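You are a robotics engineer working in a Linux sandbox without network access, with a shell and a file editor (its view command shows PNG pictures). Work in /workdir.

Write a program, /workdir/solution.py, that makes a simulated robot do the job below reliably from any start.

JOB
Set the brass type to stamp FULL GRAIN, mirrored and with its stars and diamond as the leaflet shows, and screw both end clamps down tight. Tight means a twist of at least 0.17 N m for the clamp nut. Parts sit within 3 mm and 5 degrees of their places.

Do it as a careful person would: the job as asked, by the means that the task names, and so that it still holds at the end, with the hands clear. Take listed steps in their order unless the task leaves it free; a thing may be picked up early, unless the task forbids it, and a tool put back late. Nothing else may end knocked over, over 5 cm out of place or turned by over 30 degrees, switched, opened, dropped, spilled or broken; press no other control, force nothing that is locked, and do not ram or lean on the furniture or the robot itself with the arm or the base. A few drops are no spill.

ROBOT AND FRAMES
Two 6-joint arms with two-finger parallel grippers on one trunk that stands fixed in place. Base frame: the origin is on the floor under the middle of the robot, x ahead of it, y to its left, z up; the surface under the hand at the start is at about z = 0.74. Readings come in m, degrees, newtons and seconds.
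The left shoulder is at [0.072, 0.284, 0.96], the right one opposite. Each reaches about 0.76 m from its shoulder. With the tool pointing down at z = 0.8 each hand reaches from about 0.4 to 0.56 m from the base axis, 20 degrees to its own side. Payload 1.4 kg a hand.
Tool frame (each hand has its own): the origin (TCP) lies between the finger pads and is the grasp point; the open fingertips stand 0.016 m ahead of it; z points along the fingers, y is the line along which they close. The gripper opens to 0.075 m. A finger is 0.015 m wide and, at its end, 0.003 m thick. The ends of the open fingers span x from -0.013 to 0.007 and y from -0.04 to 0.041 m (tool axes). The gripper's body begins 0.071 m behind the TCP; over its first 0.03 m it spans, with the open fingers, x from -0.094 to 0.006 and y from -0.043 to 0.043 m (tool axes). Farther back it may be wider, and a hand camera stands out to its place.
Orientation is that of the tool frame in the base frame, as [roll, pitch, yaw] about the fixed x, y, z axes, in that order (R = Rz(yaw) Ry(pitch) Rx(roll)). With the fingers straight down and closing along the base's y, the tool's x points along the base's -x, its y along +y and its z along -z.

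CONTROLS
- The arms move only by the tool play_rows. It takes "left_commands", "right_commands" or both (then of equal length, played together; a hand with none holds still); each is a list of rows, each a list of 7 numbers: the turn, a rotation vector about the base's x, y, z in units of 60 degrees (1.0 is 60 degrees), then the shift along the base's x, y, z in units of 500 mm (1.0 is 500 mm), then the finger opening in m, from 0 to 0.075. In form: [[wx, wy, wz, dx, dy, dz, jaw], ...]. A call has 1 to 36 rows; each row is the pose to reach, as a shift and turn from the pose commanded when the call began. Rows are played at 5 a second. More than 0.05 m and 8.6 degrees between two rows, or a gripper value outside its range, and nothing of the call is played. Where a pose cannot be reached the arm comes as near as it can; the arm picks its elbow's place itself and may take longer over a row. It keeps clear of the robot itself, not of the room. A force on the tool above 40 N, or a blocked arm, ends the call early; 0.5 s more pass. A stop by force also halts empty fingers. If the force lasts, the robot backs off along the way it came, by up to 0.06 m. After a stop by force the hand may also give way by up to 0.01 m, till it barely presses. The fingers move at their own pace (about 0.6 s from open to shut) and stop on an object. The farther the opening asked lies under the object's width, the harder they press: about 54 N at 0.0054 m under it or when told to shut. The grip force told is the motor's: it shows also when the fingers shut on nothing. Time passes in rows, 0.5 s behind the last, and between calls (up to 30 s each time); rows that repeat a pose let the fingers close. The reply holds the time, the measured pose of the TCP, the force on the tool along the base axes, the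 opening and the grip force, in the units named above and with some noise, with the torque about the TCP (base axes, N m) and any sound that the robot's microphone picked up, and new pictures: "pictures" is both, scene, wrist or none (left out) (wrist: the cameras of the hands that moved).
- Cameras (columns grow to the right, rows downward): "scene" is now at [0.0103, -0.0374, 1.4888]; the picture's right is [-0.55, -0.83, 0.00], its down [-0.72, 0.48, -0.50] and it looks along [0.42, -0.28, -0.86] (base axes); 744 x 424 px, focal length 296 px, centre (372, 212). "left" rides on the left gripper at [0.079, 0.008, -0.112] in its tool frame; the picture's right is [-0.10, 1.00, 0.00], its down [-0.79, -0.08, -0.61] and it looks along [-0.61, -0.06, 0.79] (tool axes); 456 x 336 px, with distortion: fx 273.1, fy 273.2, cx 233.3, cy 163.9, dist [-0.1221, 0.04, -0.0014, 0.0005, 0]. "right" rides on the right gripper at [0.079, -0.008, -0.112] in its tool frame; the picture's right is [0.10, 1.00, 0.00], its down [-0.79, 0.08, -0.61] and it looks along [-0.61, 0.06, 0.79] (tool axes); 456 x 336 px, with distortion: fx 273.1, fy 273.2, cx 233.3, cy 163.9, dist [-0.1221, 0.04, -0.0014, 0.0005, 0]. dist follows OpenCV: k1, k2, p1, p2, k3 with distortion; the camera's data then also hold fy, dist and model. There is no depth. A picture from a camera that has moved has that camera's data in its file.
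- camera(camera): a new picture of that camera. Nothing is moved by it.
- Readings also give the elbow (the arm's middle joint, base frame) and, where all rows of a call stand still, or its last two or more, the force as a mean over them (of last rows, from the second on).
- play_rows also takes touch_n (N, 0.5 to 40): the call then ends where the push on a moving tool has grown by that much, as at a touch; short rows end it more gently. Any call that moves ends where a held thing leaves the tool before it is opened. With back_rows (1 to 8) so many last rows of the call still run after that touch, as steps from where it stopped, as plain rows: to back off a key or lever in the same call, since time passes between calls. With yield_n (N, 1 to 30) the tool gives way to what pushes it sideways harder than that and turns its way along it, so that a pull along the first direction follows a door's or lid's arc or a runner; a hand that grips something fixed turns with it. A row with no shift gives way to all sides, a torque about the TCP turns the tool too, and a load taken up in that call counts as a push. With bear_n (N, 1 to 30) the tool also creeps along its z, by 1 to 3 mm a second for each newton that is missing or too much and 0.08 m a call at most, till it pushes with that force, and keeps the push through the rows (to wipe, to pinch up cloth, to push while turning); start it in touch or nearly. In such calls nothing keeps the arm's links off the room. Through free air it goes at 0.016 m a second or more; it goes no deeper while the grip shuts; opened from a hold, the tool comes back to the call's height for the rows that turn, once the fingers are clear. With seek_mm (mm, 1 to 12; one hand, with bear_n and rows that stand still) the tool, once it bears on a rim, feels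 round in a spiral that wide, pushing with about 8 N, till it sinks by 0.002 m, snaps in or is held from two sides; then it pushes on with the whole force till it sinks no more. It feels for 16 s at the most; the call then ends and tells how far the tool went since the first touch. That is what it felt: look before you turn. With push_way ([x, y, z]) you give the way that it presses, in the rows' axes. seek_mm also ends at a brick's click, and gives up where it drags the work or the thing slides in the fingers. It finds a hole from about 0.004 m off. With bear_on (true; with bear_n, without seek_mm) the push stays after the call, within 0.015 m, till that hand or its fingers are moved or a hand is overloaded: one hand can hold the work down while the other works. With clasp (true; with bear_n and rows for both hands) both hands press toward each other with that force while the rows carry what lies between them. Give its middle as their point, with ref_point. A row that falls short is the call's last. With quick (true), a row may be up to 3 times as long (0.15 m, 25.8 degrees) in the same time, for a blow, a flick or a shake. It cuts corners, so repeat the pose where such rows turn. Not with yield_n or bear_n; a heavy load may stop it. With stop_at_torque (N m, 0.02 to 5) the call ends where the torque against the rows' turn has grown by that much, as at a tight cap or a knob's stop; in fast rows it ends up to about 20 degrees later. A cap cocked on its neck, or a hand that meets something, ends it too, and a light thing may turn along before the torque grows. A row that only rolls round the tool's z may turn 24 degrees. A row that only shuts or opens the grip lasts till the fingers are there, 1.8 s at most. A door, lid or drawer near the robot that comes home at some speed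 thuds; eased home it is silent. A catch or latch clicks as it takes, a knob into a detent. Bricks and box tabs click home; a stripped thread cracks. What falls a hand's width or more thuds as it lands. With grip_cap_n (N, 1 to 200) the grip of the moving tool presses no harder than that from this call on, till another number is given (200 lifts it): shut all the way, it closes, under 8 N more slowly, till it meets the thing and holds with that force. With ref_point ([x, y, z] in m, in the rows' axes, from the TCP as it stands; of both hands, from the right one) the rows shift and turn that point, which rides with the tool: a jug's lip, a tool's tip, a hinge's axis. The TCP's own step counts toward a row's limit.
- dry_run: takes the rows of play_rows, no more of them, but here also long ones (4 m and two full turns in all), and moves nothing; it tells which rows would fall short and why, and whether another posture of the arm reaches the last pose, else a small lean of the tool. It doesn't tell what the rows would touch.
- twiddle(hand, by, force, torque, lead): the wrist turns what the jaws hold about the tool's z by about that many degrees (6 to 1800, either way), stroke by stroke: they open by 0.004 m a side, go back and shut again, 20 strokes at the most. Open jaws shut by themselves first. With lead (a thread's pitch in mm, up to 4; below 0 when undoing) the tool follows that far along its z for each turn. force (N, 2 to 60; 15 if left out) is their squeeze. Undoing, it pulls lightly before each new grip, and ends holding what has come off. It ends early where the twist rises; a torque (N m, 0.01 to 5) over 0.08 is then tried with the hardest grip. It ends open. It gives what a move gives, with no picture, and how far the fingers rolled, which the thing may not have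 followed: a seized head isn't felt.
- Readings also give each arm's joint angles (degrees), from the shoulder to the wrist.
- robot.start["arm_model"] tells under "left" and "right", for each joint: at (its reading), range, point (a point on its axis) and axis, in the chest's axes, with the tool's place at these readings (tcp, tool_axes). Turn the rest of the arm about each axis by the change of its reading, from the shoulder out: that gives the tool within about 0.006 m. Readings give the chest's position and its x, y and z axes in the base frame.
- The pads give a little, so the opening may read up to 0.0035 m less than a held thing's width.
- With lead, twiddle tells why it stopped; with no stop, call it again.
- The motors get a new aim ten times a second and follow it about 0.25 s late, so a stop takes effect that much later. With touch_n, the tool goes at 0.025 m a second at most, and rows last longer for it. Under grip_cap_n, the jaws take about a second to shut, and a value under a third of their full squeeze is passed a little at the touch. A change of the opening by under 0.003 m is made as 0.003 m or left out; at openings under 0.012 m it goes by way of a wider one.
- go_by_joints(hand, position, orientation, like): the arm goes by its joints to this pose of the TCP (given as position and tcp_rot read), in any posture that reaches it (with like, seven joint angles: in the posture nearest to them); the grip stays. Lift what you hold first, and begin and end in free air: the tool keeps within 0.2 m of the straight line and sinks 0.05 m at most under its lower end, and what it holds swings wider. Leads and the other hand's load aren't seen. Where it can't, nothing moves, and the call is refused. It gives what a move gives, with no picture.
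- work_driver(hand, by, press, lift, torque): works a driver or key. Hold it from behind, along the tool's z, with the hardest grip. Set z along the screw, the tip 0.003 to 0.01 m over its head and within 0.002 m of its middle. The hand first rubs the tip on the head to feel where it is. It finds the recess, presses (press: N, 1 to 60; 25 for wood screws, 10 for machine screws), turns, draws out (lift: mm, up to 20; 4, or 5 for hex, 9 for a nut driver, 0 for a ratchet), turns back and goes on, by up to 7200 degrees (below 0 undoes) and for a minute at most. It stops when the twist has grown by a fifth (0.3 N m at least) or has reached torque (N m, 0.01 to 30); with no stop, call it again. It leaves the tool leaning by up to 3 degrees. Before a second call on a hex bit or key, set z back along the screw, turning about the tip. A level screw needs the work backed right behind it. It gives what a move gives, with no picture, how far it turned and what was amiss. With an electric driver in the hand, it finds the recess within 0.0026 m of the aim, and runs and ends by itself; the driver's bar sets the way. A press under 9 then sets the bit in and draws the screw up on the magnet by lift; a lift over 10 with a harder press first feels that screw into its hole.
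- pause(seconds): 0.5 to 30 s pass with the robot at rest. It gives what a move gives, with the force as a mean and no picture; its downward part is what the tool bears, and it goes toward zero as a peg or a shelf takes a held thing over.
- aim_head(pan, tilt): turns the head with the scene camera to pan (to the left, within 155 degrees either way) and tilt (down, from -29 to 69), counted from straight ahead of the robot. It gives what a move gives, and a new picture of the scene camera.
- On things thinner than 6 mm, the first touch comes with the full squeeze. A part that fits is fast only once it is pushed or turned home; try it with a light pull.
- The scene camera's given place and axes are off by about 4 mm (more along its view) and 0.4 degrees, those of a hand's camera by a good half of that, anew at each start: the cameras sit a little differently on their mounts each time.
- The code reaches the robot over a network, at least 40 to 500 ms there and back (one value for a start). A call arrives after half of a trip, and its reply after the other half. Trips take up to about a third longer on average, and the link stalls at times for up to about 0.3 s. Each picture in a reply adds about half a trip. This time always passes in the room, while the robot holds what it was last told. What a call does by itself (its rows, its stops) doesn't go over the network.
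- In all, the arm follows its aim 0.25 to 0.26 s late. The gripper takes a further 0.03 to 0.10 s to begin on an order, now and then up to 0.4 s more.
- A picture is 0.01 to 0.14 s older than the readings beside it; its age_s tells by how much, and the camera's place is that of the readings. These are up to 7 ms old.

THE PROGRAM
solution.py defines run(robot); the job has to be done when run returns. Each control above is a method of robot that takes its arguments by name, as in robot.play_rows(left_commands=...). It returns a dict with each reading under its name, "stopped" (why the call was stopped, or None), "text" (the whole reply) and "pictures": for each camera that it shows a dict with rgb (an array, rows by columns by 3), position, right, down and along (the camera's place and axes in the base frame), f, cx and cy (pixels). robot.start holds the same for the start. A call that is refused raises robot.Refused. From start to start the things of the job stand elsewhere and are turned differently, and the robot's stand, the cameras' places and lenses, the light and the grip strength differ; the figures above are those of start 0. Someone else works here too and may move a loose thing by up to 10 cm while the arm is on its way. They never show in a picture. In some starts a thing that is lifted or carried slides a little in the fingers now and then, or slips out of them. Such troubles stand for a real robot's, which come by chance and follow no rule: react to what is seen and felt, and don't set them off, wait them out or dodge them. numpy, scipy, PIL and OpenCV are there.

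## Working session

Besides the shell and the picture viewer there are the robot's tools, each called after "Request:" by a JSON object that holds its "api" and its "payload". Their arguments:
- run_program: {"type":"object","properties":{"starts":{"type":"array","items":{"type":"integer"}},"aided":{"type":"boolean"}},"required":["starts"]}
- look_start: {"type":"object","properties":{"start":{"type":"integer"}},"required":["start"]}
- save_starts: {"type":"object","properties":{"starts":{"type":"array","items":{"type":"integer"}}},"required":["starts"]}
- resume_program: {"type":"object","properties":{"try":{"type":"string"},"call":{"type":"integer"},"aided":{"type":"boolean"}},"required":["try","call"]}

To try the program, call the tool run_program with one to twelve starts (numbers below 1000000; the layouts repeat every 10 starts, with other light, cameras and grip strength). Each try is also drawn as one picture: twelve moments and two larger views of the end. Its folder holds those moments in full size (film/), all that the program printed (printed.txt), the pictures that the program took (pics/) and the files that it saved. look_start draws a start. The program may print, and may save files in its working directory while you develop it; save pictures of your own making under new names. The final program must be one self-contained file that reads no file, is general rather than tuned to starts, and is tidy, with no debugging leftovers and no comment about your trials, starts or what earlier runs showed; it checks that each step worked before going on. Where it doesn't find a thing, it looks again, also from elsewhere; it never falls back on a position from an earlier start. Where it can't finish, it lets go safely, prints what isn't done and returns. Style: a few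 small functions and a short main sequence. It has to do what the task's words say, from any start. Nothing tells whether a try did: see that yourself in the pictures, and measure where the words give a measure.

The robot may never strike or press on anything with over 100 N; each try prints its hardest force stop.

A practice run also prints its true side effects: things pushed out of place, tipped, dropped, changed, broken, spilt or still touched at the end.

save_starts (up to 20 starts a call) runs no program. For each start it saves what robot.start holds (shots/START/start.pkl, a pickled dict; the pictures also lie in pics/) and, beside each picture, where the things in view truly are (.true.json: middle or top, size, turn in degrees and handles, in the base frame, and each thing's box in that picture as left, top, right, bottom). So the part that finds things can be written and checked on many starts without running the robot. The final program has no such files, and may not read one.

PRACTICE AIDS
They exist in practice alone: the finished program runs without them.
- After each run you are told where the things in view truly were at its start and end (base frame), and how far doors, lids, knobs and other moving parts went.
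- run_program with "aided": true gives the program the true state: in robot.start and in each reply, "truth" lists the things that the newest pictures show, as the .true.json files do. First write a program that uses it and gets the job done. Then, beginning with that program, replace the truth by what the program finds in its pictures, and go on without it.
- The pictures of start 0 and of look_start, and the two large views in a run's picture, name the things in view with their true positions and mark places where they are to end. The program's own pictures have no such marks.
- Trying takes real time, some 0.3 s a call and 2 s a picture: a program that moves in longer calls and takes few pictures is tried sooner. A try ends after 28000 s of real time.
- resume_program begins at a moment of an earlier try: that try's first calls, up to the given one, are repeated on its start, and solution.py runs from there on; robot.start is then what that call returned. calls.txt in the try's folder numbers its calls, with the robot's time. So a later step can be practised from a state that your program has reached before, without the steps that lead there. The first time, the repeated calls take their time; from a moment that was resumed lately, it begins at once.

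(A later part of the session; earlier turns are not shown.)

```bash
cd /workdir/src; cat c_see.py d_arm.py e_find.py
```

```text
# ---------------------------------------------------------------- estimation

class Belief:
    """Mean and covariance of everything that is estimated."""

    def __init__(self):
        self.x, self.cov = np.zeros(0), np.zeros((0, 0))

    def add(self, sigma, mean=0.0):
        known = len(self.x)
        self.x = np.r_[self.x, np.zeros(len(sigma)) + mean]
        self.cov = np.pad(self.cov, (0, len(sigma)))
        self.cov[known:, known:] = np.diag(np.square(sigma))
        return np.arange(known, len(self.x))

    def forget(self, slots, keep, sigma):
        self.x[slots] *= keep
        self.cov[slots] *= keep
        self.cov[:, slots] *= keep
        self.cov[slots, slots] += (1 - keep ** 2) * np.square(sigma)

    def spread(self, function, slots, noise):
        """For a pose that depends on these slots: its covariance with some noise, and the filter's gain for it."""
        centre = function(self.x)
        steps = np.eye(len(self.x))[slots] * 0.01
        slope = np.array([between(centre, function(self.x + step)) for step in steps]).T * 100
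        cross = self.cov[:, slots] @ slope.T
        own = slope @ cross[slots] + np.diag(np.square(noise))
        return own, cross @ inv(own)


class Thing:
    """A thing that lies on the table, sits on another thing (its base), or rides in the tool frame of an arm."""

    def __init__(self, belief, name, place, sigma, shape=None):
        self.belief, self.name, self.shape = belief, name, shape or SHAPES[name]
        self.own, self.seen, self.clarity = belief.add(sigma), None, np.inf
        self.put(place, sigma)

    def put(self, place, sigma, arm=None, base=None):
        self.belief.forget(self.own, 0, sigma)
        self.guess, self.arm, self.base = place, arm, base
        self.slots = np.r_[self.own, base.own] if base else self.own

    def at(self, x=None):
        place = nudged(self.guess, (self.belief.x if x is None else x)[self.own])
        return self.base.at(x) @ place if self.base else place

    def loosen(self, changes):
        """Allows for it having moved by about each of these changes, either way."""
        self.belief.cov[np.ix_(self.own, self.own)] += np.transpose(changes) @ changes


# ---------------------------------------------------------------- pictures

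# The share of edges that agree, less a toll for a great change; how many of the sign's agree, less half of all.
Fit = namedtuple('Fit', 'share sign change cov')


def sample(image, pixels):
    flat = np.float32(pixels).reshape(len(pixels), -1, 2)
    found = cv2.remap(image, flat, None, cv2.INTER_CUBIC, borderMode=cv2.BORDER_REPLICATE)
    return found.reshape(pixels.shape[:-1] + image.shape[2:])


def fill(image, outline, value, border=0):
    outline = np.int32(np.round(np.clip(outline, -3e4, 3e4) * 16))
    cv2.fillPoly(image, [outline], value, shift=4)
    if border:
        cv2.polylines(image, [outline], True, value, int(2 * border), shift=4)


class View:
    """A picture, in linear colours in which the table is white, with the pose of its camera."""

    def __init__(self, belief, picture, eye, slots, arm=None):
        self.belief, self.eye, self.slots, self.arm = belief, eye, slots, arm
        self.focal = np.array([picture['f'], picture.get('fy', picture['f'])])
        self.centre, self.lens = np.array([picture['cx'], picture['cy']]), np.array(picture.get('dist', [0.0] * 5))
        self.colour = (np.float32(picture['rgb']) / 255) ** 2.2
        self.free = np.zeros(self.colour.shape[:2], np.uint8)
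        self.free[4:-4, 4:-4] = 1

    def balance(self, pixels):
        """Scales the colours by those of the table, which most of these pixels show."""
        colours = sample(self.colour, pixels[self.shows(pixels)])
        light = colours.sum(1)
        self.colour /= np.median(colours[light >= np.percentile(light, 50)], 0)
        red, green, blue = np.moveaxis(cv2.GaussianBlur(self.colour, (0, 0), .6), -1, 0)
        tint = np.clip(9 * (blue - red) / (red + green + blue + .1), -1, 1)
        shine = np.clip(cv2.dilate(green * (tint < -.9), np.ones((21, 21))), .5, 1)
        self.features = np.dstack([tint, tint ** 2 * np.clip(3 * green / shine - 1.2, 0, 1.5)])

    def pixels(self, points):
        """Where points of the camera's frame show."""
        x, y = np.moveaxis(points[..., :2] / np.maximum(points[..., 2:], 1), -1, 0)
        k1, k2, p1, p2, _ = self.lens
        r2 = np.minimum(x * x + y * y, 2)
        gain = 1 + k1 * r2 + k2 * r2 * r2
        bent = x * gain + 2 * p1 * x * y + p2 * (r2 + 2 * x * x), y * gain + p1 * (r2 + 2 * y * y) + 2 * p2 * x * y
        return np.stack(bent, -1) * self.focal + self.centre

    def rays(self, pixels):
        flat = cv2.undistortPoints(((pixels - self.centre) / self.focal).reshape(-1, 1, 2), np.eye(3), self.lens)
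        return np.c_[flat[:, 0], np.ones(len(flat))]

    def ground(self, pixels, height):
        """Where these pixels lie in the base frame, at this height above the table."""
        eye = self.eye(self.belief.x)
        rays = self.rays(pixels) @ eye[:3, :3].T
        return eye[:3, 3] + rays * (TABLE_Z + height - eye[2, 3]) / np.minimum(rays[:, 2:], -.01)

    def clarity(self, point):
        """How many pixels a millimetre of a level face there takes up, at the least."""
        sight = self.eye(self.belief.x)[:3, 3] - point
        return self.focal[0] * sight[2] / (sight @ sight)

    def cover(self, bodies, border):
        """Which pixels the bodies (shape, pose) cover, with a border."""
        rows, columns = self.free.shape
        grid = np.mgrid[.5:columns:2, .5:rows:2].T
        mask = np.isfinite(cast(bodies, self.rays(grid))[0]).reshape(grid.shape[:2])
        return cv2.dilate(np.uint8(mask).repeat(2, 0).repeat(2, 1), np.ones((2 * border + 1,) * 2)) > 0

    def shows(self, pixels):
        u, v = np.moveaxis(np.clip(pixels, 0, np.array(self.free.shape[::-1]) - 1).round().astype(int), -1, 0)
        return self.free[v, u] > 0

    def relative(self, thing, x):
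        """The pose of a thing in the camera's frame."""
        return inv(self.arm.mount(x) if thing.arm else self.eye(x)) @ thing.at(x)

    def bodies(self, things, skip=None):
        """Shapes and poses of the things in the camera's frame."""
        back, mount = inv(self.eye(self.belief.x)), inv(self.arm.mount(self.belief.x)) if self.arm else None
        return [(thing.shape, (mount if thing.arm else back) @ thing.at())
                for thing in things if thing is not skip and thing.arm in (None, self.arm)]


def cast(bodies, rays):
    """Depth and stuff of the first of the bodies (shape, pose) that each ray of the camera meets."""
    depth, stuff, ways = np.full(len(rays), np.inf), np.full(len(rays), TABLE), unit(rays)
    for shape, place in bodies:
        middle = apply(place, shape.middle)
        near = np.flatnonzero(middle @ middle - np.maximum(ways @ middle, 0) ** 2 < shape.radius ** 2)
        if not len(near):
            continue
        hits = shape.hits(inv(place)[:3, 3], rays[near] @ place[:3, :3])
        first = hits.min(1) < depth[near]
        depth[near[first]], stuff[near[first]] = hits.min(1)[first], shape.stuff[hits.argmin(1)[first]]
    return depth, stuff


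def edges(view, shape, place, others):
    """The edges of a shape that show well: pixels, normals, colour weights, how they move with the pose, which are marks."""
    turn, points = place[:3, :3].T, apply(place, shape.at)
    rim = ((shape.face1 @ turn) * points).sum(1) * ((shape.face2 @ turn) * points).sum(1) < 0
    k = np.flatnonzero(rim & view.shows(view.pixels(points)) & (points[:, 2] > 30))
    points, out = points[k], unit(np.cross(shape.along[k] @ turn, points[k]))
    out *= np.sign((out * ((shape.face1[k] + shape.face2[k]) @ turn)).sum(1, keepdims=True))
    own = shape.hits(inv(place)[:3, 3], points @ turn.T)
    own[shape.owner[k, None] == np.arange(own.shape[1])] = np.inf
    clear = np.minimum(own.min(1), cast(others, points)[0]) > 1 - 0.7 / points[:, 2]
    depth, beyond = cast([(shape, place)] + others, points + out * points[:, 2:] * 2 / view.focal[0])
    weights = CONTRAST[shape.inner[k], np.where(shape.outer[k] < 0, beyond, shape.outer[k])]
    good = clear & (depth > 1 - 4 / points[:, 2]) & weights.any(1)
    points, out, k = points[good], out[good], k[good]
    pixels = view.pixels(points)
    normals = unit(view.pixels(points + shape.along[k] @ turn * .01) - pixels)[:, ::-1] * (1, -1)
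    normals *= np.sign(((view.pixels(points + out * .01) - pixels) * normals).sum(1, keepdims=True))
    moves = [np.eye(3)[i] if i < 3 else np.cross(np.radians(np.eye(3)[i - 3]), points - place[:3, 3]) for i in range(6)]
    moves = np.stack([view.pixels(points + move * .01) - pixels for move in moves], -1) * 100
    return pixels, normals, weights[good], moves, shape.owner[k] < 0


def snap(view, pixels, normals, weights, reach):
    """How far along each normal the edge lies, and how strong it is."""
    steps = np.arange(-reach - 1, reach + 1.01, .5)
    line = pixels[:, None] + steps[:, None] * normals[:, None]
    aside = normals[:, None, ::-1] * (.6, -.6)
    profile = np.einsum('nsc,nc->ns', sample(view.colour, line + aside) + sample(view.colour, line - aside), weights)
    rise, steps = (profile[:, 4:] + profile[:, 3:-1] - profile[:, 1:-3] - profile[:, :-4]) / 6, steps[2:-2]
    peaks = np.where((rise[:, 1:-1] >= rise[:, :-2]) & (rise[:, 1:-1] >= rise[:, 2:]), rise[:, 1:-1], 0)
    rows, k = np.arange(len(rise)), (peaks * np.exp(-.5 * (steps[1:-1] / reach) ** 2)).argmax(1)
    before, peak, after = (rise[rows, k + i] for i in range(3))
    return steps[k + 1] + np.clip((before - after) / np.minimum(before - 2 * peak + after, -1e-9), -1, 1) / 4, peaks[rows, k]


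def rough_fit(view, found, prior, boldness):
    """The change of pose that puts the edges on contrast, by sampling ever more closely."""
    pixels, normals, weights, moves, _ = (a[::max(1, len(a) // 120)] for a in found)
    mean, cov, chance = np.zeros(6), prior * boldness, np.random.default_rng(0)
    for _ in range(9):
        width = np.sqrt(np.einsum('nik,kl,nil->n', moves, cov, moves).mean())
        if width < 1.5:
            break
        gap = np.clip(width / 3, 1.5, 6)
        soft = cv2.GaussianBlur(np.minimum(view.colour, 1.3), (0, 0), gap / 2)
        tries = chance.multivariate_normal(mean, cov, 500)
        spots = pixels + np.einsum('nik,mk->mni', moves, tries)
        rise = ((sample(soft, spots + gap * normals) - sample(soft, spots - gap * normals)) * weights).sum(2)
        score = np.where(view.shows(spots), np.tanh(rise * 3), .2).mean(1)
        best = tries[np.argsort(-score + .004 * ((tries @ inv(prior)) * tries).sum(1))[:25]]
        mean, cov = best.mean(0), np.cov(best.T) + cov * .1
    return mean


def fine_fit(view, shape, place, prior, others, change):
    """Draws the edges of a shape to those of the picture, beginning with a change of its pose."""
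    stiff = np.pad(inv(prior), (0, 1))
    stiff[6, 6] = 0.3 ** -2  # The last unknown is how far light spills over dark edges.
    for reach in (4, 2.5, 2):
        pixels, normals, weights, moves, marks = edges(view, shape, nudged(place, change), others)
        if len(pixels) < 10:
            return Fit(0, 0, change, prior)
        offset, strength = snap(view, pixels, normals, weights, reach)
        slope = np.c_[np.einsum('nik,ni->nk', moves, normals), np.sign(weights.sum(1))]
        wanted, miss = offset + slope[:, :6] @ change, offset
        for scale in (reach / 2, reach / 3, reach / 4, reach / 4):
            trust = np.clip(strength / .05 - .5, 0, 1) / (1 + (miss / scale) ** 2) / (.12 * max(1, len(miss) / 30))
            cov = inv(stiff + (slope.T * trust) @ slope)
            solved = cov @ (slope.T * trust) @ wanted
            miss = wanted - slope @ solved
        change = solved[:6]
    agree = (strength > .04) & (abs(miss) < 1)
    return Fit(agree.mean() - change @ inv(prior) @ change / 150, np.sum(agree[marks] - .5), change, cov[:6, :6])


def fit(view, shape, place, prior, others):
    """The best fit of a shape to the picture; None if it is hidden."""
    found, fits = edges(view, shape, place, others), []
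    if len(found[0]) < 10:
        return None
    for boldness in 1, .2, 2.5, .5, 0:
        start = rough_fit(view, found, prior, boldness)
        fits.append(fine_fit(view, shape, place, prior, others, start))
        if fits[-1].share > .85 or not start.any() and boldness >= 1:
            break
    return max(fits, key=lambda one: one.share)
# ---------------------------------------------------------------- arms

SLACK = [.5, .5, .4, .12, .12, .12]  # What the error model leaves over at one pose.


def read_pose(reply, side):
    m = shift(*np.multiply(reply[side + '_position'], 1000))
    m[:3, :3] = Rotation.from_euler('xyz', reply[side + '_tcp_rot'], degrees=True).as_matrix()
    return m


def camera_pose(picture):
    m = shift(*np.multiply(picture['position'], 1000))
    m[:3, :3] = Rotation.from_matrix(np.c_[picture['right'], picture['down'], picture['along']]).as_matrix()
    return m


class ArmModel:
    """Tells where an arm's tool and camera truly are, given what its motors read."""

    def __init__(self, belief, side):
        self.belief, self.side, sign = belief, side, 1 if side == 'left' else -1
        self.root = shift(60, 300 * sign, 960)
        self.nominal_mount = shift(79.5, 7.8 * sign, -111.7) @ spin(2, 90 + 5.6 * sign) @ spin(0, -37.7)
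        self.root_slots = belief.add([6, 6, 6, .6, .6, .6], [0, 0, 0, 0, -.75, 0])
        self.joint_slots = belief.add([2, 2, 2, 2.5, 3, 4])
        self.sag_slots = belief.add([0, .15, .2, .3, .5, 0], [0, 0, 0, .5, .8, 0])
        self.tool_slots = belief.add([.7, .7, .7, .3, .3, .3])
        self.slack_slots = belief.add(SLACK)
        self.mount_slots = belief.add([2.2, 1.8, 2.5, .25, .25, .25])
        self.slots = np.arange(self.root_slots[0], self.mount_slots[-1] + 1)
        self.usual = belief.x[self.slots], np.sqrt(belief.cov[self.slots, self.slots])

    def forget(self):
        """Drops what has been learnt about the joints."""
        mean, sigma = self.usual
        self.belief.forget(self.slots[:-6], 0, sigma[:-6])
        self.belief.x[self.slots[:-6]] = mean[:-6]

    def loads(self, q):
        """The torques of the arm's own weight on its joints."""
        frames = chain(self.root, q)
        spots = [frame[..., :3, 3] for frame in frames]
        masses = [(1.3, (spots[1] + spots[2]) / 2), (1.0, (spots[2] + spots[3]) / 2), (.7, spots[4]),
                  (.8, (frames[6] @ shift(-40, 0, -80))[..., :3, 3])]
        torques = np.zeros_like(q)
        for k in range(1, 5):
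            moment = sum(np.cross(at - spots[k], (0, 0, -.0098 * mass)) for mass, at in masses[k - 1:])
            torques[..., k] = (moment * frames[k][..., :3, AXES[k]]).sum(-1)
        return torques

    def truth(self, reading):
        """The true pose of the tool at this reading, as a function of the estimates."""
        q = joints(self.root, reading)
        loads = self.loads(q)

        def tool(x):
            bent = q + x[self.joint_slots] + x[self.sag_slots] * loads
            end = chain(nudged(self.root, x[self.root_slots]), bent)[-1] @ nudged(np.eye(4), x[self.tool_slots])
            return nudged(end, x[self.slack_slots])
        return tool

    def angles(self, tool):
        """What the joints read when the tool truly is at one or many poses."""
        x = self.belief.x
        bent = joints(nudged(self.root, x[self.root_slots]), tool @ inv(nudged(np.eye(4), x[self.tool_slots])))
        q = bent - x[self.joint_slots]
        return q - x[self.sag_slots] * self.loads(q)

    def reading_for(self, tool):
        reading = chain(self.root, self.angles(tool))[-1]
        return reading @ inv(self.truth(reading)(self.belief.x)) @ tool

    def over(self, tool, rise):
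        """The pose so much higher; where the joints don't allow that, the arm swings up from its shoulder."""
        if leeway(self.angles(shift(z=rise) @ tool)) > 0:
            return shift(z=rise) @ tool
        shoulder = self.root @ spin(2, self.angles(tool)[0]) @ LINKS[0]
        return shoulder @ spin(1, -np.degrees(rise / norm((tool - shoulder)[:2, 3]))) @ inv(shoulder) @ tool

    def mount(self, x):
        return nudged(self.nominal_mount, x[self.mount_slots])

    def view(self, picture, reading, opening):
        """The picture of the hand's camera, with the gripper masked out."""
        tool = self.truth(reading)
        view = View(self.belief, picture, lambda x: tool(x) @ self.mount(x), self.slots, self)
        view.free[view.cover([(fingers(opening), inv(self.mount(self.belief.x)))], 3)] = 0
        view.free[240:] = 0
        return view
# ---------------------------------------------------------------- finding things

def locate(view, thing, others, needed=.52):
    """Fits a thing to the picture and updates the belief. Tells how well it fits: False if not at all, None if it is hidden."""
    belief, slots = thing.belief, np.r_[view.slots, thing.slots]
    before = belief.x.copy()
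    noise = [.08, .08, 3, 3, 3, .1] if thing.name == 'nut' else [.08, .08, .2, .1, .1, .1]  # Glare blurs a nut's size.
    for _ in range(3):
        prior, gain = belief.spread(lambda x: view.relative(thing, x), slots, noise)
        found = fit(view, thing.shape, view.relative(thing, belief.x), prior, view.bodies(others, thing))
        if found is None or found.share < needed:
            belief.x = before
            return found and False
        *_, change, cov = found
        belief.x = belief.x + gain @ change
        if norm(change) < 6:
            break
    belief.cov = belief.cov - gain @ (prior - cov) @ gain.T
    return found.share


def locate_held(view, part, others):
    """Fits a held part to the picture; unless that goes well, also lower down, as it may have slid between the pads."""
    belief, x, cov = part.belief, part.belief.x, part.belief.cov
    down = -(view.eye(x) @ inv(view.arm.mount(x)))[2, :3] * (1, 0, 1)
    best = locate(view, part, others), belief.x, belief.cov
    for depth in 0, 8, 16:
        if best[0] is None or best[0] > .7:
            break
        belief.x, belief.cov = x.copy(), cov.copy()
        belief.x[part.own[:3]] += depth * down
        part.loosen([[*3 * down, 0, 0, 0], [1, 0, 0, 0, 0, 0], [0, 0, 0, 0, 1, 0]])
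        if share := locate(view, part, others, max(.6, best[0] + .15)):
            log('SLID', part.name, depth, best[0], share, belief.x[part.own] - x[part.own])
            best = share, belief.x, belief.cov
    share, belief.x, belief.cov = best
    return share


def clamp_is_home(view, clamp, things):
    """Whether a clamp on the dark holder hides the foot of the last type, but not its head; None if the picture doesn't tell."""
    points = box([-27.5], range(-7, 8, 2), (24, 26, 28, 40, 41.5, 43))
    rays, high = apply(view.relative(clamp, clamp.belief.x), points), points[:, 2] > 34
    bare, clamped = (cast(view.bodies(things, skip), rays)[1] == BRASS for skip in (clamp, None))
    telling = view.shows(view.pixels(rays)) & bare & (clamped == high)
    brass = sample(view.features, view.pixels(rays))[:, 0] < -.5
    head, foot = brass[telling & high], brass[telling & ~high]
    if min(len(head), len(foot)) > 6:
        log('HOME', len(head), len(foot), head.mean().round(2), foot.mean().round(2))
        return head.mean() > .6 and foot.mean() < .4


def paint(view, shape, place):
    """The features that a shape at this pose would show, and the pixel at which that patch begins."""
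    solids = sorted(zip((apply(place, solid) for solid in shape.solids), shape.stuff), key=lambda s: -norm(s[0].mean(0)))
    outlines = [(cv2.convexHull(np.float32(view.pixels(points)))[:, 0], stuff) for points, stuff in solids]
    outlines += [(view.pixels(apply(place, np.c_[outline, np.full(len(outline), z)])), stuff)
                 for outline, z, stuff, _ in shape.marks if (place[:3, 2] @ place[:3, 3] + z < 0) == (z > shape.middle[2])]
    corners = np.clip(np.vstack([outline for outline, _ in outlines]), -200, 900)
    low = np.floor(corners.min(0)) - 2
    size = np.int32(corners.max(0) - low + 4)[::-1]
    stuffs = np.zeros(size * 2, np.uint8)
    for outline, stuff in outlines:
        fill(stuffs, (outline - low) * 2 + .5, int(stuff))
    return cv2.GaussianBlur(LOOKS[stuffs], (0, 0), 2)[::2, ::2], low


def best_guesses(view, features, guesses, reach):
    """Slides each guess (name, pose on the table) to where it looks most like the picture; best first."""
    rated, pad, back = [], 300, inv(view.eye(view.belief.x))
    features = cv2.copyMakeBorder(features, pad, pad + 400, pad, pad + 400, cv2.BORDER_CONSTANT)
    for name, place in guesses:
        patch, low = paint(view, SHAPES[name], back @ place)
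        u, v = np.int32(low) + pad - reach
        window = features[v:v + len(patch) + 2 * reach, u:u + patch.shape[1] + 2 * reach]
        match = cv2.matchTemplate(window, patch, cv2.TM_CCORR) - np.square(patch).sum() / 2
        _, score, _, offset = cv2.minMaxLoc(match)
        rated.append((score, name, place, np.subtract(offset, reach)))
    for score, name, place, offset in sorted(rated, key=lambda guess: -guess[0]):
        middle = apply(place, SHAPES[name].middle)
        moved = view.ground(view.pixels(apply(back, middle[None])) + offset, middle[2] - TABLE_Z)[0]
        yield score, name, shift(*(moved - middle)) @ place


def blobs(view, features):
    """Patches that are warmer or cooler than the table: place, whether warm, and size in pixels."""
    eye = view.eye(view.belief.x)[:3, 3]
    for warm, mask in (True, features[..., 0] < -.8), (False, features[..., 0] > .45):
        _, _, stats, middles = cv2.connectedComponentsWithStats(cv2.morphologyEx(np.uint8(mask), cv2.MORPH_OPEN, np.ones((3, 3))))
        for (*_, width, height, area), point in zip(stats[1:], view.ground(middles, 15)[1:]):
            if 80 < area * (norm(point - eye) / view.focal[0]) ** 2 < 5000:
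                yield point, warm, max(width, height)
```

```bash
cd /workdir/src; cat f_bench.py f_fallen.py g_move.py
```

```text
# ---------------------------------------------------------------- the table

class Relief:
    """How high the things stand at each spot of the table, all widened by a margin."""

    def __init__(self, things, margin, floor=0, x=None):
        self.height = np.full((3600, 2400), floor, np.uint8)
        for points in sorted((apply(thing.at(x), solid) for thing in things if not thing.arm for solid in thing.shape.solids),
                             key=lambda points: points[:, 2].max()):
            top = int(np.clip(round(points[:, 2].max() - TABLE_Z), floor, 255))
            fill(self.height, cv2.convexHull(np.float32(self.cells(points))), top, 2 * margin)

    @staticmethod
    def cells(points):
        return (points[..., :2] + (200, 900)) * 2

    def room(self, poses, points):
        """For each pose of these points, how far they stay above everything."""
        points = apply(poses, points)
        cells = np.clip(self.cells(points) + .5, 0, (2399, 3599)).astype(int)
        return (points[..., 2] - TABLE_Z - self.height[cells[..., 1], cells[..., 0]]).min(-1)


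class Bench:
    """The things that have been found, and the spots that are worth a look."""

    def __init__(self):
        self.belief, self.holder, self.hints, self.patches = Belief(), None, [], []
        self.things = [Thing(self.belief, 'chest', shift(z=TABLE_Z), [0] * 6)]

    def named(self, name):
        return [thing for thing in self.things if thing.name == name]

    def missing(self):
        return {name for name in PARTS if len(self.named(name)) < PARTS.count(name)}

    def lose(self, part):
        """Forgets a part, all but the spot where to look for it."""
        if part in self.things:
            self.things.remove(part)
        self.hints.insert(0, np.r_[(part.arm.tool @ part.at() if part.arm else part.at())[:2, 3], TABLE_Z + 15])

    def inside(self, points):
        """Whether points lie in the work area round the holder."""
        across, away = np.moveaxis(apply(inv(self.holder.at()), points)[..., :2], -1, 0)
        return (abs(across - 80) < 460) & (abs(away - 40) < 360)

    def unexplained(self, view, things):
        """The features of a picture, less those that are due to known things."""
        warm, cool = (view.cover(view.bodies([thing for thing in things if max(LOOKS[thing.shape.stuff, 0] * way) >= 0]), 3)
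                      for way in (-1, 1))
        return view.features * (view.free & ~np.where(view.features[..., 0] < 0, warm, cool))[..., None]

    def overview(self, picture):
        """Tells whether the scene camera shows holder, board and leaflet, and notes where the parts seem to be."""
        slots, eye = self.belief.add([4, 4, 6, .4, .4, .4]), camera_pose(picture)
        view = View(self.belief, picture, lambda x: nudged(eye, x[slots]), slots)
        view.balance(view.pixels(apply(inv(eye), box(range(250, 650, 20), range(-400, 400, 20), [TABLE_Z]))))
        if not self.holder:
            self.holder = self.find_large(view, 'holder', shift(z=TABLE_Z), box((380, 500), range(-420, 421, 140), range(-150, -29, 10)))
            if not self.holder:
                return False
            self.things.append(Thing(self.belief, 'surroundings', self.holder.at(), [0] * 6))
        for name, places in (('board', box((-270, 270), (-80, 40), (-10, 0, 10))),
                             ('leaflet', box((-60, 60), (180, 270), range(-10, 11, 4)))):
            if not self.named(name) and not self.find_large(view, name, self.holder.at(), places):
                return False
        patches = [point for point, _, _ in blobs(view, self.unexplained(view, self.things)) if self.inside(point)]
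        self.hints = sorted(patches, key=lambda point: point[1])
        return True

    def doubt_everything(self):
        """Forgets the types of which there seem to be too many, and notes the whole table as worth a look."""
        for thing in [thing for name in TYPES if len(self.named(name)) > PARTS.count(name) for thing in self.named(name)]:
            if not thing.base:
                self.lose(thing)
        spots = box(range(-320, 461, 40), range(-240, 301, 40), [15])
        spots = apply(self.holder.at(), spots[np.argsort(norm(spots - (100, 0, 0), axis=1))])
        self.hints += list(spots[Relief(self.things, 0).room(np.eye(4), spots[:, None]) > 0])

    def find_large(self, view, name, frame, places):
        """Looks for a large thing round these places (x, y, heading) of a frame."""
        features = self.unexplained(view, self.things)
        if name != 'board':
            features -= cv2.blur(features, (41, 41))
        guesses = [(name, frame @ shift(x, y) @ spin(2, yaw) @ spin(0, 58 * (name == 'leaflet'))) for x, y, yaw in places]
        for _, _, place in itertools.islice(best_guesses(view, features, guesses, 25), 6):
            thing = Thing(self.belief, name, place, [15, 15, .1, .05, .05, 6])
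            if locate(view, thing, self.things, .5):
                self.things.append(thing)
                return thing

    def visible(self, view, points, skip=None, within=330):
        """Which of these points a picture shows from close by."""
        points = apply(inv(view.eye(self.belief.x)), points)
        clear = cast(view.bodies(self.things, skip), points)[0] > .98
        return clear & view.shows(view.pixels(points)) & (norm(points, axis=1) < within)

    def in_view(self, view, thing):
        """The share of a thing's upper edges that the picture shows."""
        points = apply(thing.at(), thing.shape.at)
        framed = view.shows(view.pixels(apply(inv(view.eye(self.belief.x)), points))).mean()
        return min(framed, self.visible(view, points[points[:, 2] >= np.median(points[:, 2])], thing).mean())

    def observe(self, view):
        """Brings all that is known up to date with a picture of a hand's camera."""
        pixels = np.mgrid[8:450:10, 8:240:10].T.reshape(-1, 2) * 1.0
        bare = np.isinf(cast(view.bodies(self.things), view.rays(pixels))[0]) & self.inside(view.ground(pixels, 0))
        view.balance(pixels[bare] if view.shows(pixels[bare]).sum() > 20 else pixels)
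        if not view.arm.calibrated:
            self.holder.seen = locate(view, self.holder, self.things, .72)
            return
        eye, doubted = view.eye(self.belief.x)[:3, 3], []
        for thing in sorted(self.things, key=lambda thing: (thing.name != 'holder', norm(thing.at()[:3, 3] - eye))):
            thing.seen = None
            if thing.arm is view.arm:
                thing.seen = locate_held(view, thing, self.things)
            elif thing.name == 'clamp' and thing.base:
                thing.seen = clamp_is_home(view, thing, self.things)
            elif thing is self.holder or thing.name == 'board':
                thing.seen = locate(view, thing, self.things)
            elif thing.name in (*TYPES, *PARTS) and not thing.arm and (share := self.in_view(view, thing)) > .5:
                thing.seen = locate(view, thing, self.things)
                clearer = 1.15 * thing.clarity < min(view.clarity(thing.at()[:3, 3]), 1.4)
                if share > .9 and not thing.base and (not thing.seen or clearer):
                    doubted.append(thing)
        self.discover(view, doubted)
        self.update_hints(view)

    def update_hints(self, view):
        """Drops the spots that a picture shows well, and adds the patches in it that nothing explains."""
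        self.patches = [(point, warm) for point, warm, _ in blobs(view, self.unexplained(view, self.things))
                        if self.inside(point) and view.clarity(point) > .4]
        unseen = [spot for spot in self.hints if view.clarity(spot) < .9
                  or not self.visible(view, spot + box((-18, 18), (-18, 18), [15])).all()]
        parts = [apply(thing.at(), thing.shape.middle) for thing in self.things if thing.name in PARTS and not thing.arm]
        self.hints = [point for point, _ in self.patches if far(point, parts)] + [spot for spot in unseen if far(spot, parts)]

    def discover(self, view, doubted):
        """Adds the parts that are new in a picture, and drops doubted ones that are plainly gone."""
        for thing in doubted:
            middle = view.pixels(apply(view.relative(thing, self.belief.x), thing.shape.at))
            if np.mean(sample(view.features, middle)[:, 0] * np.sign(LOOKS[thing.shape.stuff[0], 0])) < .1:
                self.things.remove(thing)
        tried = []
        while True:
            sure = [thing for thing in self.things if thing not in doubted]
            features = self.unexplained(view, sure)
            new = [blob for blob in blobs(view, features) if self.inside(blob[0])
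                   and view.clarity(blob[0]) > .7 and all(norm(blob[0] - old) > 4 for old in tried)]
            if not new:
                return
            for point, warm, size in new:
                tried.append(point)
                part = self.identify(view, features, point, warm, size, sure)
                if part:
                    same = [thing for thing in doubted if thing in self.things and norm((thing.at() - part.at())[:2, 3]) < 15]
                    if same:
                        vars(same[0]).update(vars(part))
                        doubted.remove(same[0])
                    else:
                        self.things.append(part)
                    break

    def identify(self, view, features, point, warm, size, others):
        """The part that a patch shows, if any."""
        back, fitted = inv(view.eye(self.belief.x)), []
        along = np.kron(np.eye(2), back[:3, :3])
        prior = along @ np.diag(np.square([1.5, 1.5, .7, .3, .3, 7])) @ along.T
        for postures in [[(name, (0, 0, 1)) for name in TYPES]] if warm else [[posture] for posture in POSTURES]:
            guesses = [(name, shift(*point[:2]) @ spin(2, yaw) @ SHAPES[name].laid(up))
                       for name, up in postures for yaw in range(0, PERIOD[name], 15)]
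            for _, name, place in itertools.islice(best_guesses(view, features, guesses, size // 3 + 2), 4 if warm else 2):
                found = fit(view, SHAPES[name], back @ place, prior, view.bodies(others))
                if found and found.share > .58 and (found.sign > 0 or not warm):
                    moved = inv(back) @ nudged(back @ place, found.change)
                    score = next(best_guesses(view, features, [(name, moved)], 0))[0] if warm else found.share + .03 * place[2, 2]
                    fitted.append((score, name, nudged(place, between(place, moved) * (1, 1, 0, 0, 0, PERIOD[name] > 15))))
        if fitted:
            _, name, place = max(fitted, key=lambda one: one[0])
            part = Thing(self.belief, name.split()[-1], place, [8, 8, .1, .05, .05, 8 * (PERIOD[name] > 15)], SHAPES[name])
            points = apply(place, part.shape.at)
            free = all(other.shape.distance(apply(inv(other.at()), points)).min() > -3 for other in others if not other.arm)
            if free and self.inside(place[:3, 3]) and self.in_view(view, part) > .9 and locate(view, part, others, .7):
                part.seen, part.clarity = True, view.clarity(point)
                return part


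# ---------------------------------------------------------------- fallen parts

Sight = namedtuple('Sight', 'view eye tinted bodies')  # A picture as it was understood when it was taken.


def is_warm(name):
    return name in TYPES


def sight(bench, view, warm):
    tint = bench.unexplained(view, bench.things)[..., 0]
    return Sight(view, view.eye(bench.belief.x), np.float32(tint < -.8 if warm else tint > .35), view.bodies(bench.things))


def triangulate(sights, spot):
    """The point near a spot that has the tint in the most pictures, and in how many."""
    points = box(spot[0] + np.arange(-45, 46, 3), spot[1] + np.arange(-45, 46, 3), TABLE_Z + np.arange(4, 70, 3))
    votes = sum(sample(cv2.GaussianBlur(tinted, (0, 0), 6), view.pixels(apply(inv(eye), points))) for view, eye, tinted, _ in sights)
    return points[votes.argmax()], votes.max()


def silhouette(seen, shape, middle):
    """Rays round a point, with +1 for those that have the tint and -1 for those that would have it if they met the part."""
    view, eye, tinted, bodies = seen
    centre = apply(inv(eye), middle)
    steps = np.linspace(-1, 1, 30) * (shape.radius + 5)
    rays = (centre + box(steps, steps, [0])) / centre[2]
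    depth, stuff = cast(bodies, rays)
    pixels = view.pixels(rays)
    clear = view.shows(pixels) & (depth > centre[2]) & (LOOKS[stuff, 0] * LOOKS[shape.stuff[0], 0] <= 0) & (stuff != UNKNOWN)
    return eye[:3, 3], rays[clear] @ eye[:3, :3].T, 2 * sample(tinted, pixels)[clear] - 1


def fit_silhouettes(sights, shape, middle):
    """The pose in which a shape best covers the tinted pixels of all pictures, and how well, from 0 to 1."""
    outlines, chance = [silhouette(seen, shape, middle) for seen in sights], np.random.default_rng(0)

    def cover(place):
        place = place @ shift(*-shape.middle)
        return sum(marks @ np.isfinite(shape.hits(apply(inv(place), eye), rays @ place[:3, :3]).min(1)) for eye, rays, marks in outlines)
    places = [pose(middle, turn) for turn in Rotation.random(600, chance).as_rotvec(degrees=True)]
    for step in np.geomspace(3, .25, 10):
        best = sorted(places, key=cover)[-int(4 + 8 * step):]
        places = best + [nudged(best[k % len(best)], chance.normal(size=6) * step * (1, 1, 1, 4, 4, 4)) for k in range(200)]
    place = max(places, key=cover)
    return place @ shift(*-shape.middle), cover(place) / (1 + sum(marks[marks > 0].sum() for *_, marks in outlines))


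def agreement(sights, shape, place):
    """How well the edges of a type at this pose, and its sign where that faces a camera, agree with the pictures."""
    total = 4 * (tilt(place) < 150)  # A type seldom comes to rest on its sign.
    for view, eye, _, bodies in sights:
        found = fine_fit(view, shape, inv(eye) @ place, np.diag(np.square([.7, .7, .7, 2, 2, 2])), bodies, np.zeros(6))
        facing = unit(eye[:3, 3] - place[:3, 3]) @ place[:3, 2]
        total += found.sign * np.clip(4 * facing - 1.4, 0, 1) + 20 * found.share
    return total


def fallen_pose(sights, name, middle):
    """How well a part that lies anyhow round a point fits the pictures, and its pose."""
    shape = SHAPES[name]
    place, cover = fit_silhouettes(sights, shape, middle)
    if is_warm(name):
        turns = Rotation.create_group('O').as_rotvec(degrees=True)
        place = max((place @ pose(shape.middle, turn) @ shift(*-shape.middle) for turn in turns),
                    key=lambda one: agreement(sights, shape, one))
    if name == 'nut':
        place = place @ spin(2, heading(inv(place) @ spin(1, -90)))
    flat = shape.resting(place)
    flat = shift(*apply(place, shape.middle)[:2]) @ spin(2, heading(place @ inv(flat))) @ flat
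    lean = between(place @ shift(*shape.middle), flat @ shift(*shape.middle))
    return cover, flat if norm(lean[:3]) < 3 and norm(lean[3:]) < 13 else place
# ---------------------------------------------------------------- moving

class Arm(ArmModel):
    """Moves one arm; all poses are true poses of its tool."""

    def __init__(self, robot, bench, side):
        super().__init__(bench.belief, side)
        self.robot, self.bench, self.reply, self.jaw, self.held = robot, bench, robot.start, 75, None
        self.home = shift(230, 400 * np.sign(self.root[1, 3]), 990) @ spin(2, 30 * np.sign(self.root[1, 3])) @ DOWN
        self.parked = self.calibrated = False

    @property
    def reading(self):
        return read_pose(self.reply, self.side)

    @property
    def tool(self):
        return self.truth(self.reading)(self.belief.x)

    @property
    def opening(self):
        return self.reply[self.side + '_opening'] * 1000

    @property
    def twist(self):
        return self.reply[self.side + '_ft_torque'][2]

    def note(self, reply):
        """Takes in the reply to a move, and makes sure that all went well."""
        before, self.reply, self.parked = self.reading, reply, False
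        moved = between(before, self.reading)
        self.belief.forget(self.slack_slots, np.exp(-(norm(moved[:3]) + 3 * norm(moved[3:])) / 30), SLACK)
        if self.held and self.opening < 1.5:
            self.bench.lose(self.held)
            self.held = None
            raise Trouble('the part slipped out of the fingers')
        if reply['stopped']:
            raise Trouble(reply['stopped'])

    def play(self, readings, **options):
        """Goes through these readings, with more of them where they lie too far apart for a row."""
        way = []
        for last, this in zip([self.reading, *readings], readings):
            change = between(last, this)
            rows = int(max(norm(change[:3]) / 48, norm(change[3:]) / 8.4)) + 1
            way += [nudged(last, change * (k + 1) / rows) for k in range(rows)]
        changes = [between(self.reading, reading) for reading in way[:36]]
        rows = [np.r_[change[3:] / 60, change[:3] / 500, self.jaw / 1000].tolist() for change in changes]
        self.note(self.robot.play_rows(**{self.side + '_commands': rows}, **options))
        if way[36:]:
            self.play(way[36:], **options)

    def line(self, tool, step=30.0):
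        change = between(self.reading, self.reading_for(tool))
        rows = int(max(norm(change[:3]) / step, norm(change[3:]) / 6)) + 1
        self.play([nudged(self.reading, change * (k + 1) / rows) for k in range(rows)])

    def settle(self, tool, within=1.2, tries=5):
        """Goes straight to a pose, and ends with a fading shiver that frees the joints from their friction."""
        for _ in range(tries):
            change = between(self.reading, self.reading_for(tool))
            if norm(change[:3]) < within and norm(change[3:]) < within:
                break
            change *= max(.65, 1 - 1.3 / (norm(change) + .1))  # The joints tend to overshoot.
            rows = int(max(norm(change[:3]) / 8, norm(change[3:]) / 4)) + 3
            way = [nudged(self.reading, change * (1 - np.cos(np.pi * (k + 1) / rows)) / 2) for k in range(rows)]
            shiver = np.outer(np.linspace(1, 0, 11) * (-1) ** np.arange(11), (.12, .6, -.6, .75, .75, .75))
            self.play([*way, *chain(self.root, joints(self.root, way[-1]) + shiver)[-1]])

    def bear(self, depth, way=(0, 0, 0)):
        """Sinks by up to this depth, till the hand bears down lightly, while it goes a way to the side."""
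        down = unit(between(self.reading, self.reading_for(shift(z=-10) @ self.tool))[:3])
        rows = [shift(*step) @ self.reading for step in np.linspace((0, 0, 0), way, int(min(depth + 8, 36)))]
        self.play(rows, bear_n=3, push_way=down.tolist())

    def follow(self, tools):
        self.play([self.reading_for(tool) for tool in tools])

    def grip(self, jaw):
        self.jaw = min(jaw, 75)
        self.play([self.reading] * 2)

    def outline(self):
        """Points all over the hand and what it holds."""
        points = hand_points(self.opening, max(self.opening, self.jaw))
        return np.vstack([points, apply(self.held.at(), self.held.shape.corners)]) if self.held else points

    def route(self, tool):
        """The readings along the lowest clear way, by the joints, from over the hand to over a pose; None if there is none."""
        reliefs, points = [Relief(self.bench.things, margin, 34) for margin in (2, 9, 20)], self.outline()
        for widest, via, height in itertools.product((2, 1, 0), ([], [self.home]), range(0, 250, 10)):
            ends = np.array([self.over(end, max(0, TABLE_Z + height - end[2, 3])) for end in (self.tool, tool)])
            corners = self.angles(np.array([ends[0], *via, ends[1]]))
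            way = np.vstack([np.linspace(a, b, int(abs(b - a).max() / 2) + 2) for a, b in zip(corners, corners[1:])])
            readings = chain(self.root, way)[-1]
            # The berth that things are given widens on the way out, and narrows on the way in.
            berths = np.minimum(abs(way[:, None] - way[[0, -1]]).max(2).min(1) // 6, widest).astype(int)
            if all(reliefs[k].room(self.truth(one)(self.belief.x), points) > 12 for k, one in zip(berths, readings)):
                return readings

    def travel(self, tool):
        """Goes up, over and down."""
        readings = self.route(tool)
        if readings is None:
            raise Trouble('there is no clear way')
        rise = between(self.reading, readings[0])
        lift = [nudged(self.reading, rise * k / 6) for k in range(7)]
        if norm(rise[:3]) > 5:
            self.play(spaced(lift))
        self.play(spaced([self.reading, *readings]))
        if norm(between(self.tool, tool)[:3]) > 5:
            self.line(tool)

    def park(self):
        if not self.parked:
            self.travel(self.home)
            self.parked = True

    def look(self):
        view = self.view(self.robot.camera(camera=self.side)['pictures'][self.side], self.reading, self.opening)
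        before = self.held and self.held.at()
        self.bench.observe(view)
        if self.held and norm((self.held.at() - before)[:3, 3]) > 5:
            raise Trouble(f'the {self.held.name} has slid in the fingers')
        return view

    def measure_mount(self, picture):
        """Learns where the camera sits from the outline of the fingers."""
        view = self.view(picture, self.reading, self.opening)
        tips = Thing(self.belief, 'fingers', np.eye(4), [0] * 6, fingers(self.opening))
        view.balance(np.mgrid[10:440:10, 10:230:10].T.reshape(-1, 2) * 1.0)
        view.free[60:200, 4:-4], view.free[200:], tips.arm = 1, 0, self
        return locate(view, tips, [], .4)

    def vantages(self, point, distances, sides, rows, face=(0, 0, 1)):
        """Merits and poses, best first, from which the camera has a clear view of a face at a point."""
        tilts, yaws, distance, side, row = np.array(list(itertools.product(
            range(-24, 37, 12), range(0, 360, 15), distances, sides, rows))).T
        aims = apply(self.nominal_mount, unit(np.c_[side, row, np.ones(len(row))]) * distance[:, None])
        tools = spin(2, yaws) @ spin(1, -tilts) @ DOWN
        tools[:, :3, 3] = point - np.einsum('nij,nj->ni', tools[:, :3, :3], aims)
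        q, sights = self.angles(tools), (tools @ self.nominal_mount)[:, :3, 3] - point
        merit = (np.minimum(leeway(q), 15) / 2 + 20 * np.minimum(273 * (sights @ face) / distance ** 2, 1.25) - 6 * abs(side)
                 + 10 * row - abs(q - joints(self.root, self.reading)).max(1) / 25)
        order = np.argsort(-merit)
        order = order[leeway(q[order]) > 3]
        bodies = [(thing.shape, shift(*-point) @ thing.at()) for thing in self.bench.things if thing.shape.radius > 50]
        order = order[cast(bodies, sights[order])[0] > 1][:600]
        order = order[Relief(self.bench.things, 25, 34).room(tools[order], hand_points(75, 75)) > 16]
        return [(merit[k], tools[k]) for k in order]


def spaced(readings):
    """Leaves out the readings that aren't needed to keep the rows short enough."""
    kept = readings[:1]
    for this, following in zip(readings[1:], readings[2:]):
        change = between(kept[-1], following)
        if norm(change[:3]) > 42 or norm(change[3:]) > 7.5:
            kept.append(this)
    return kept[1:] + readings[-1:]
```

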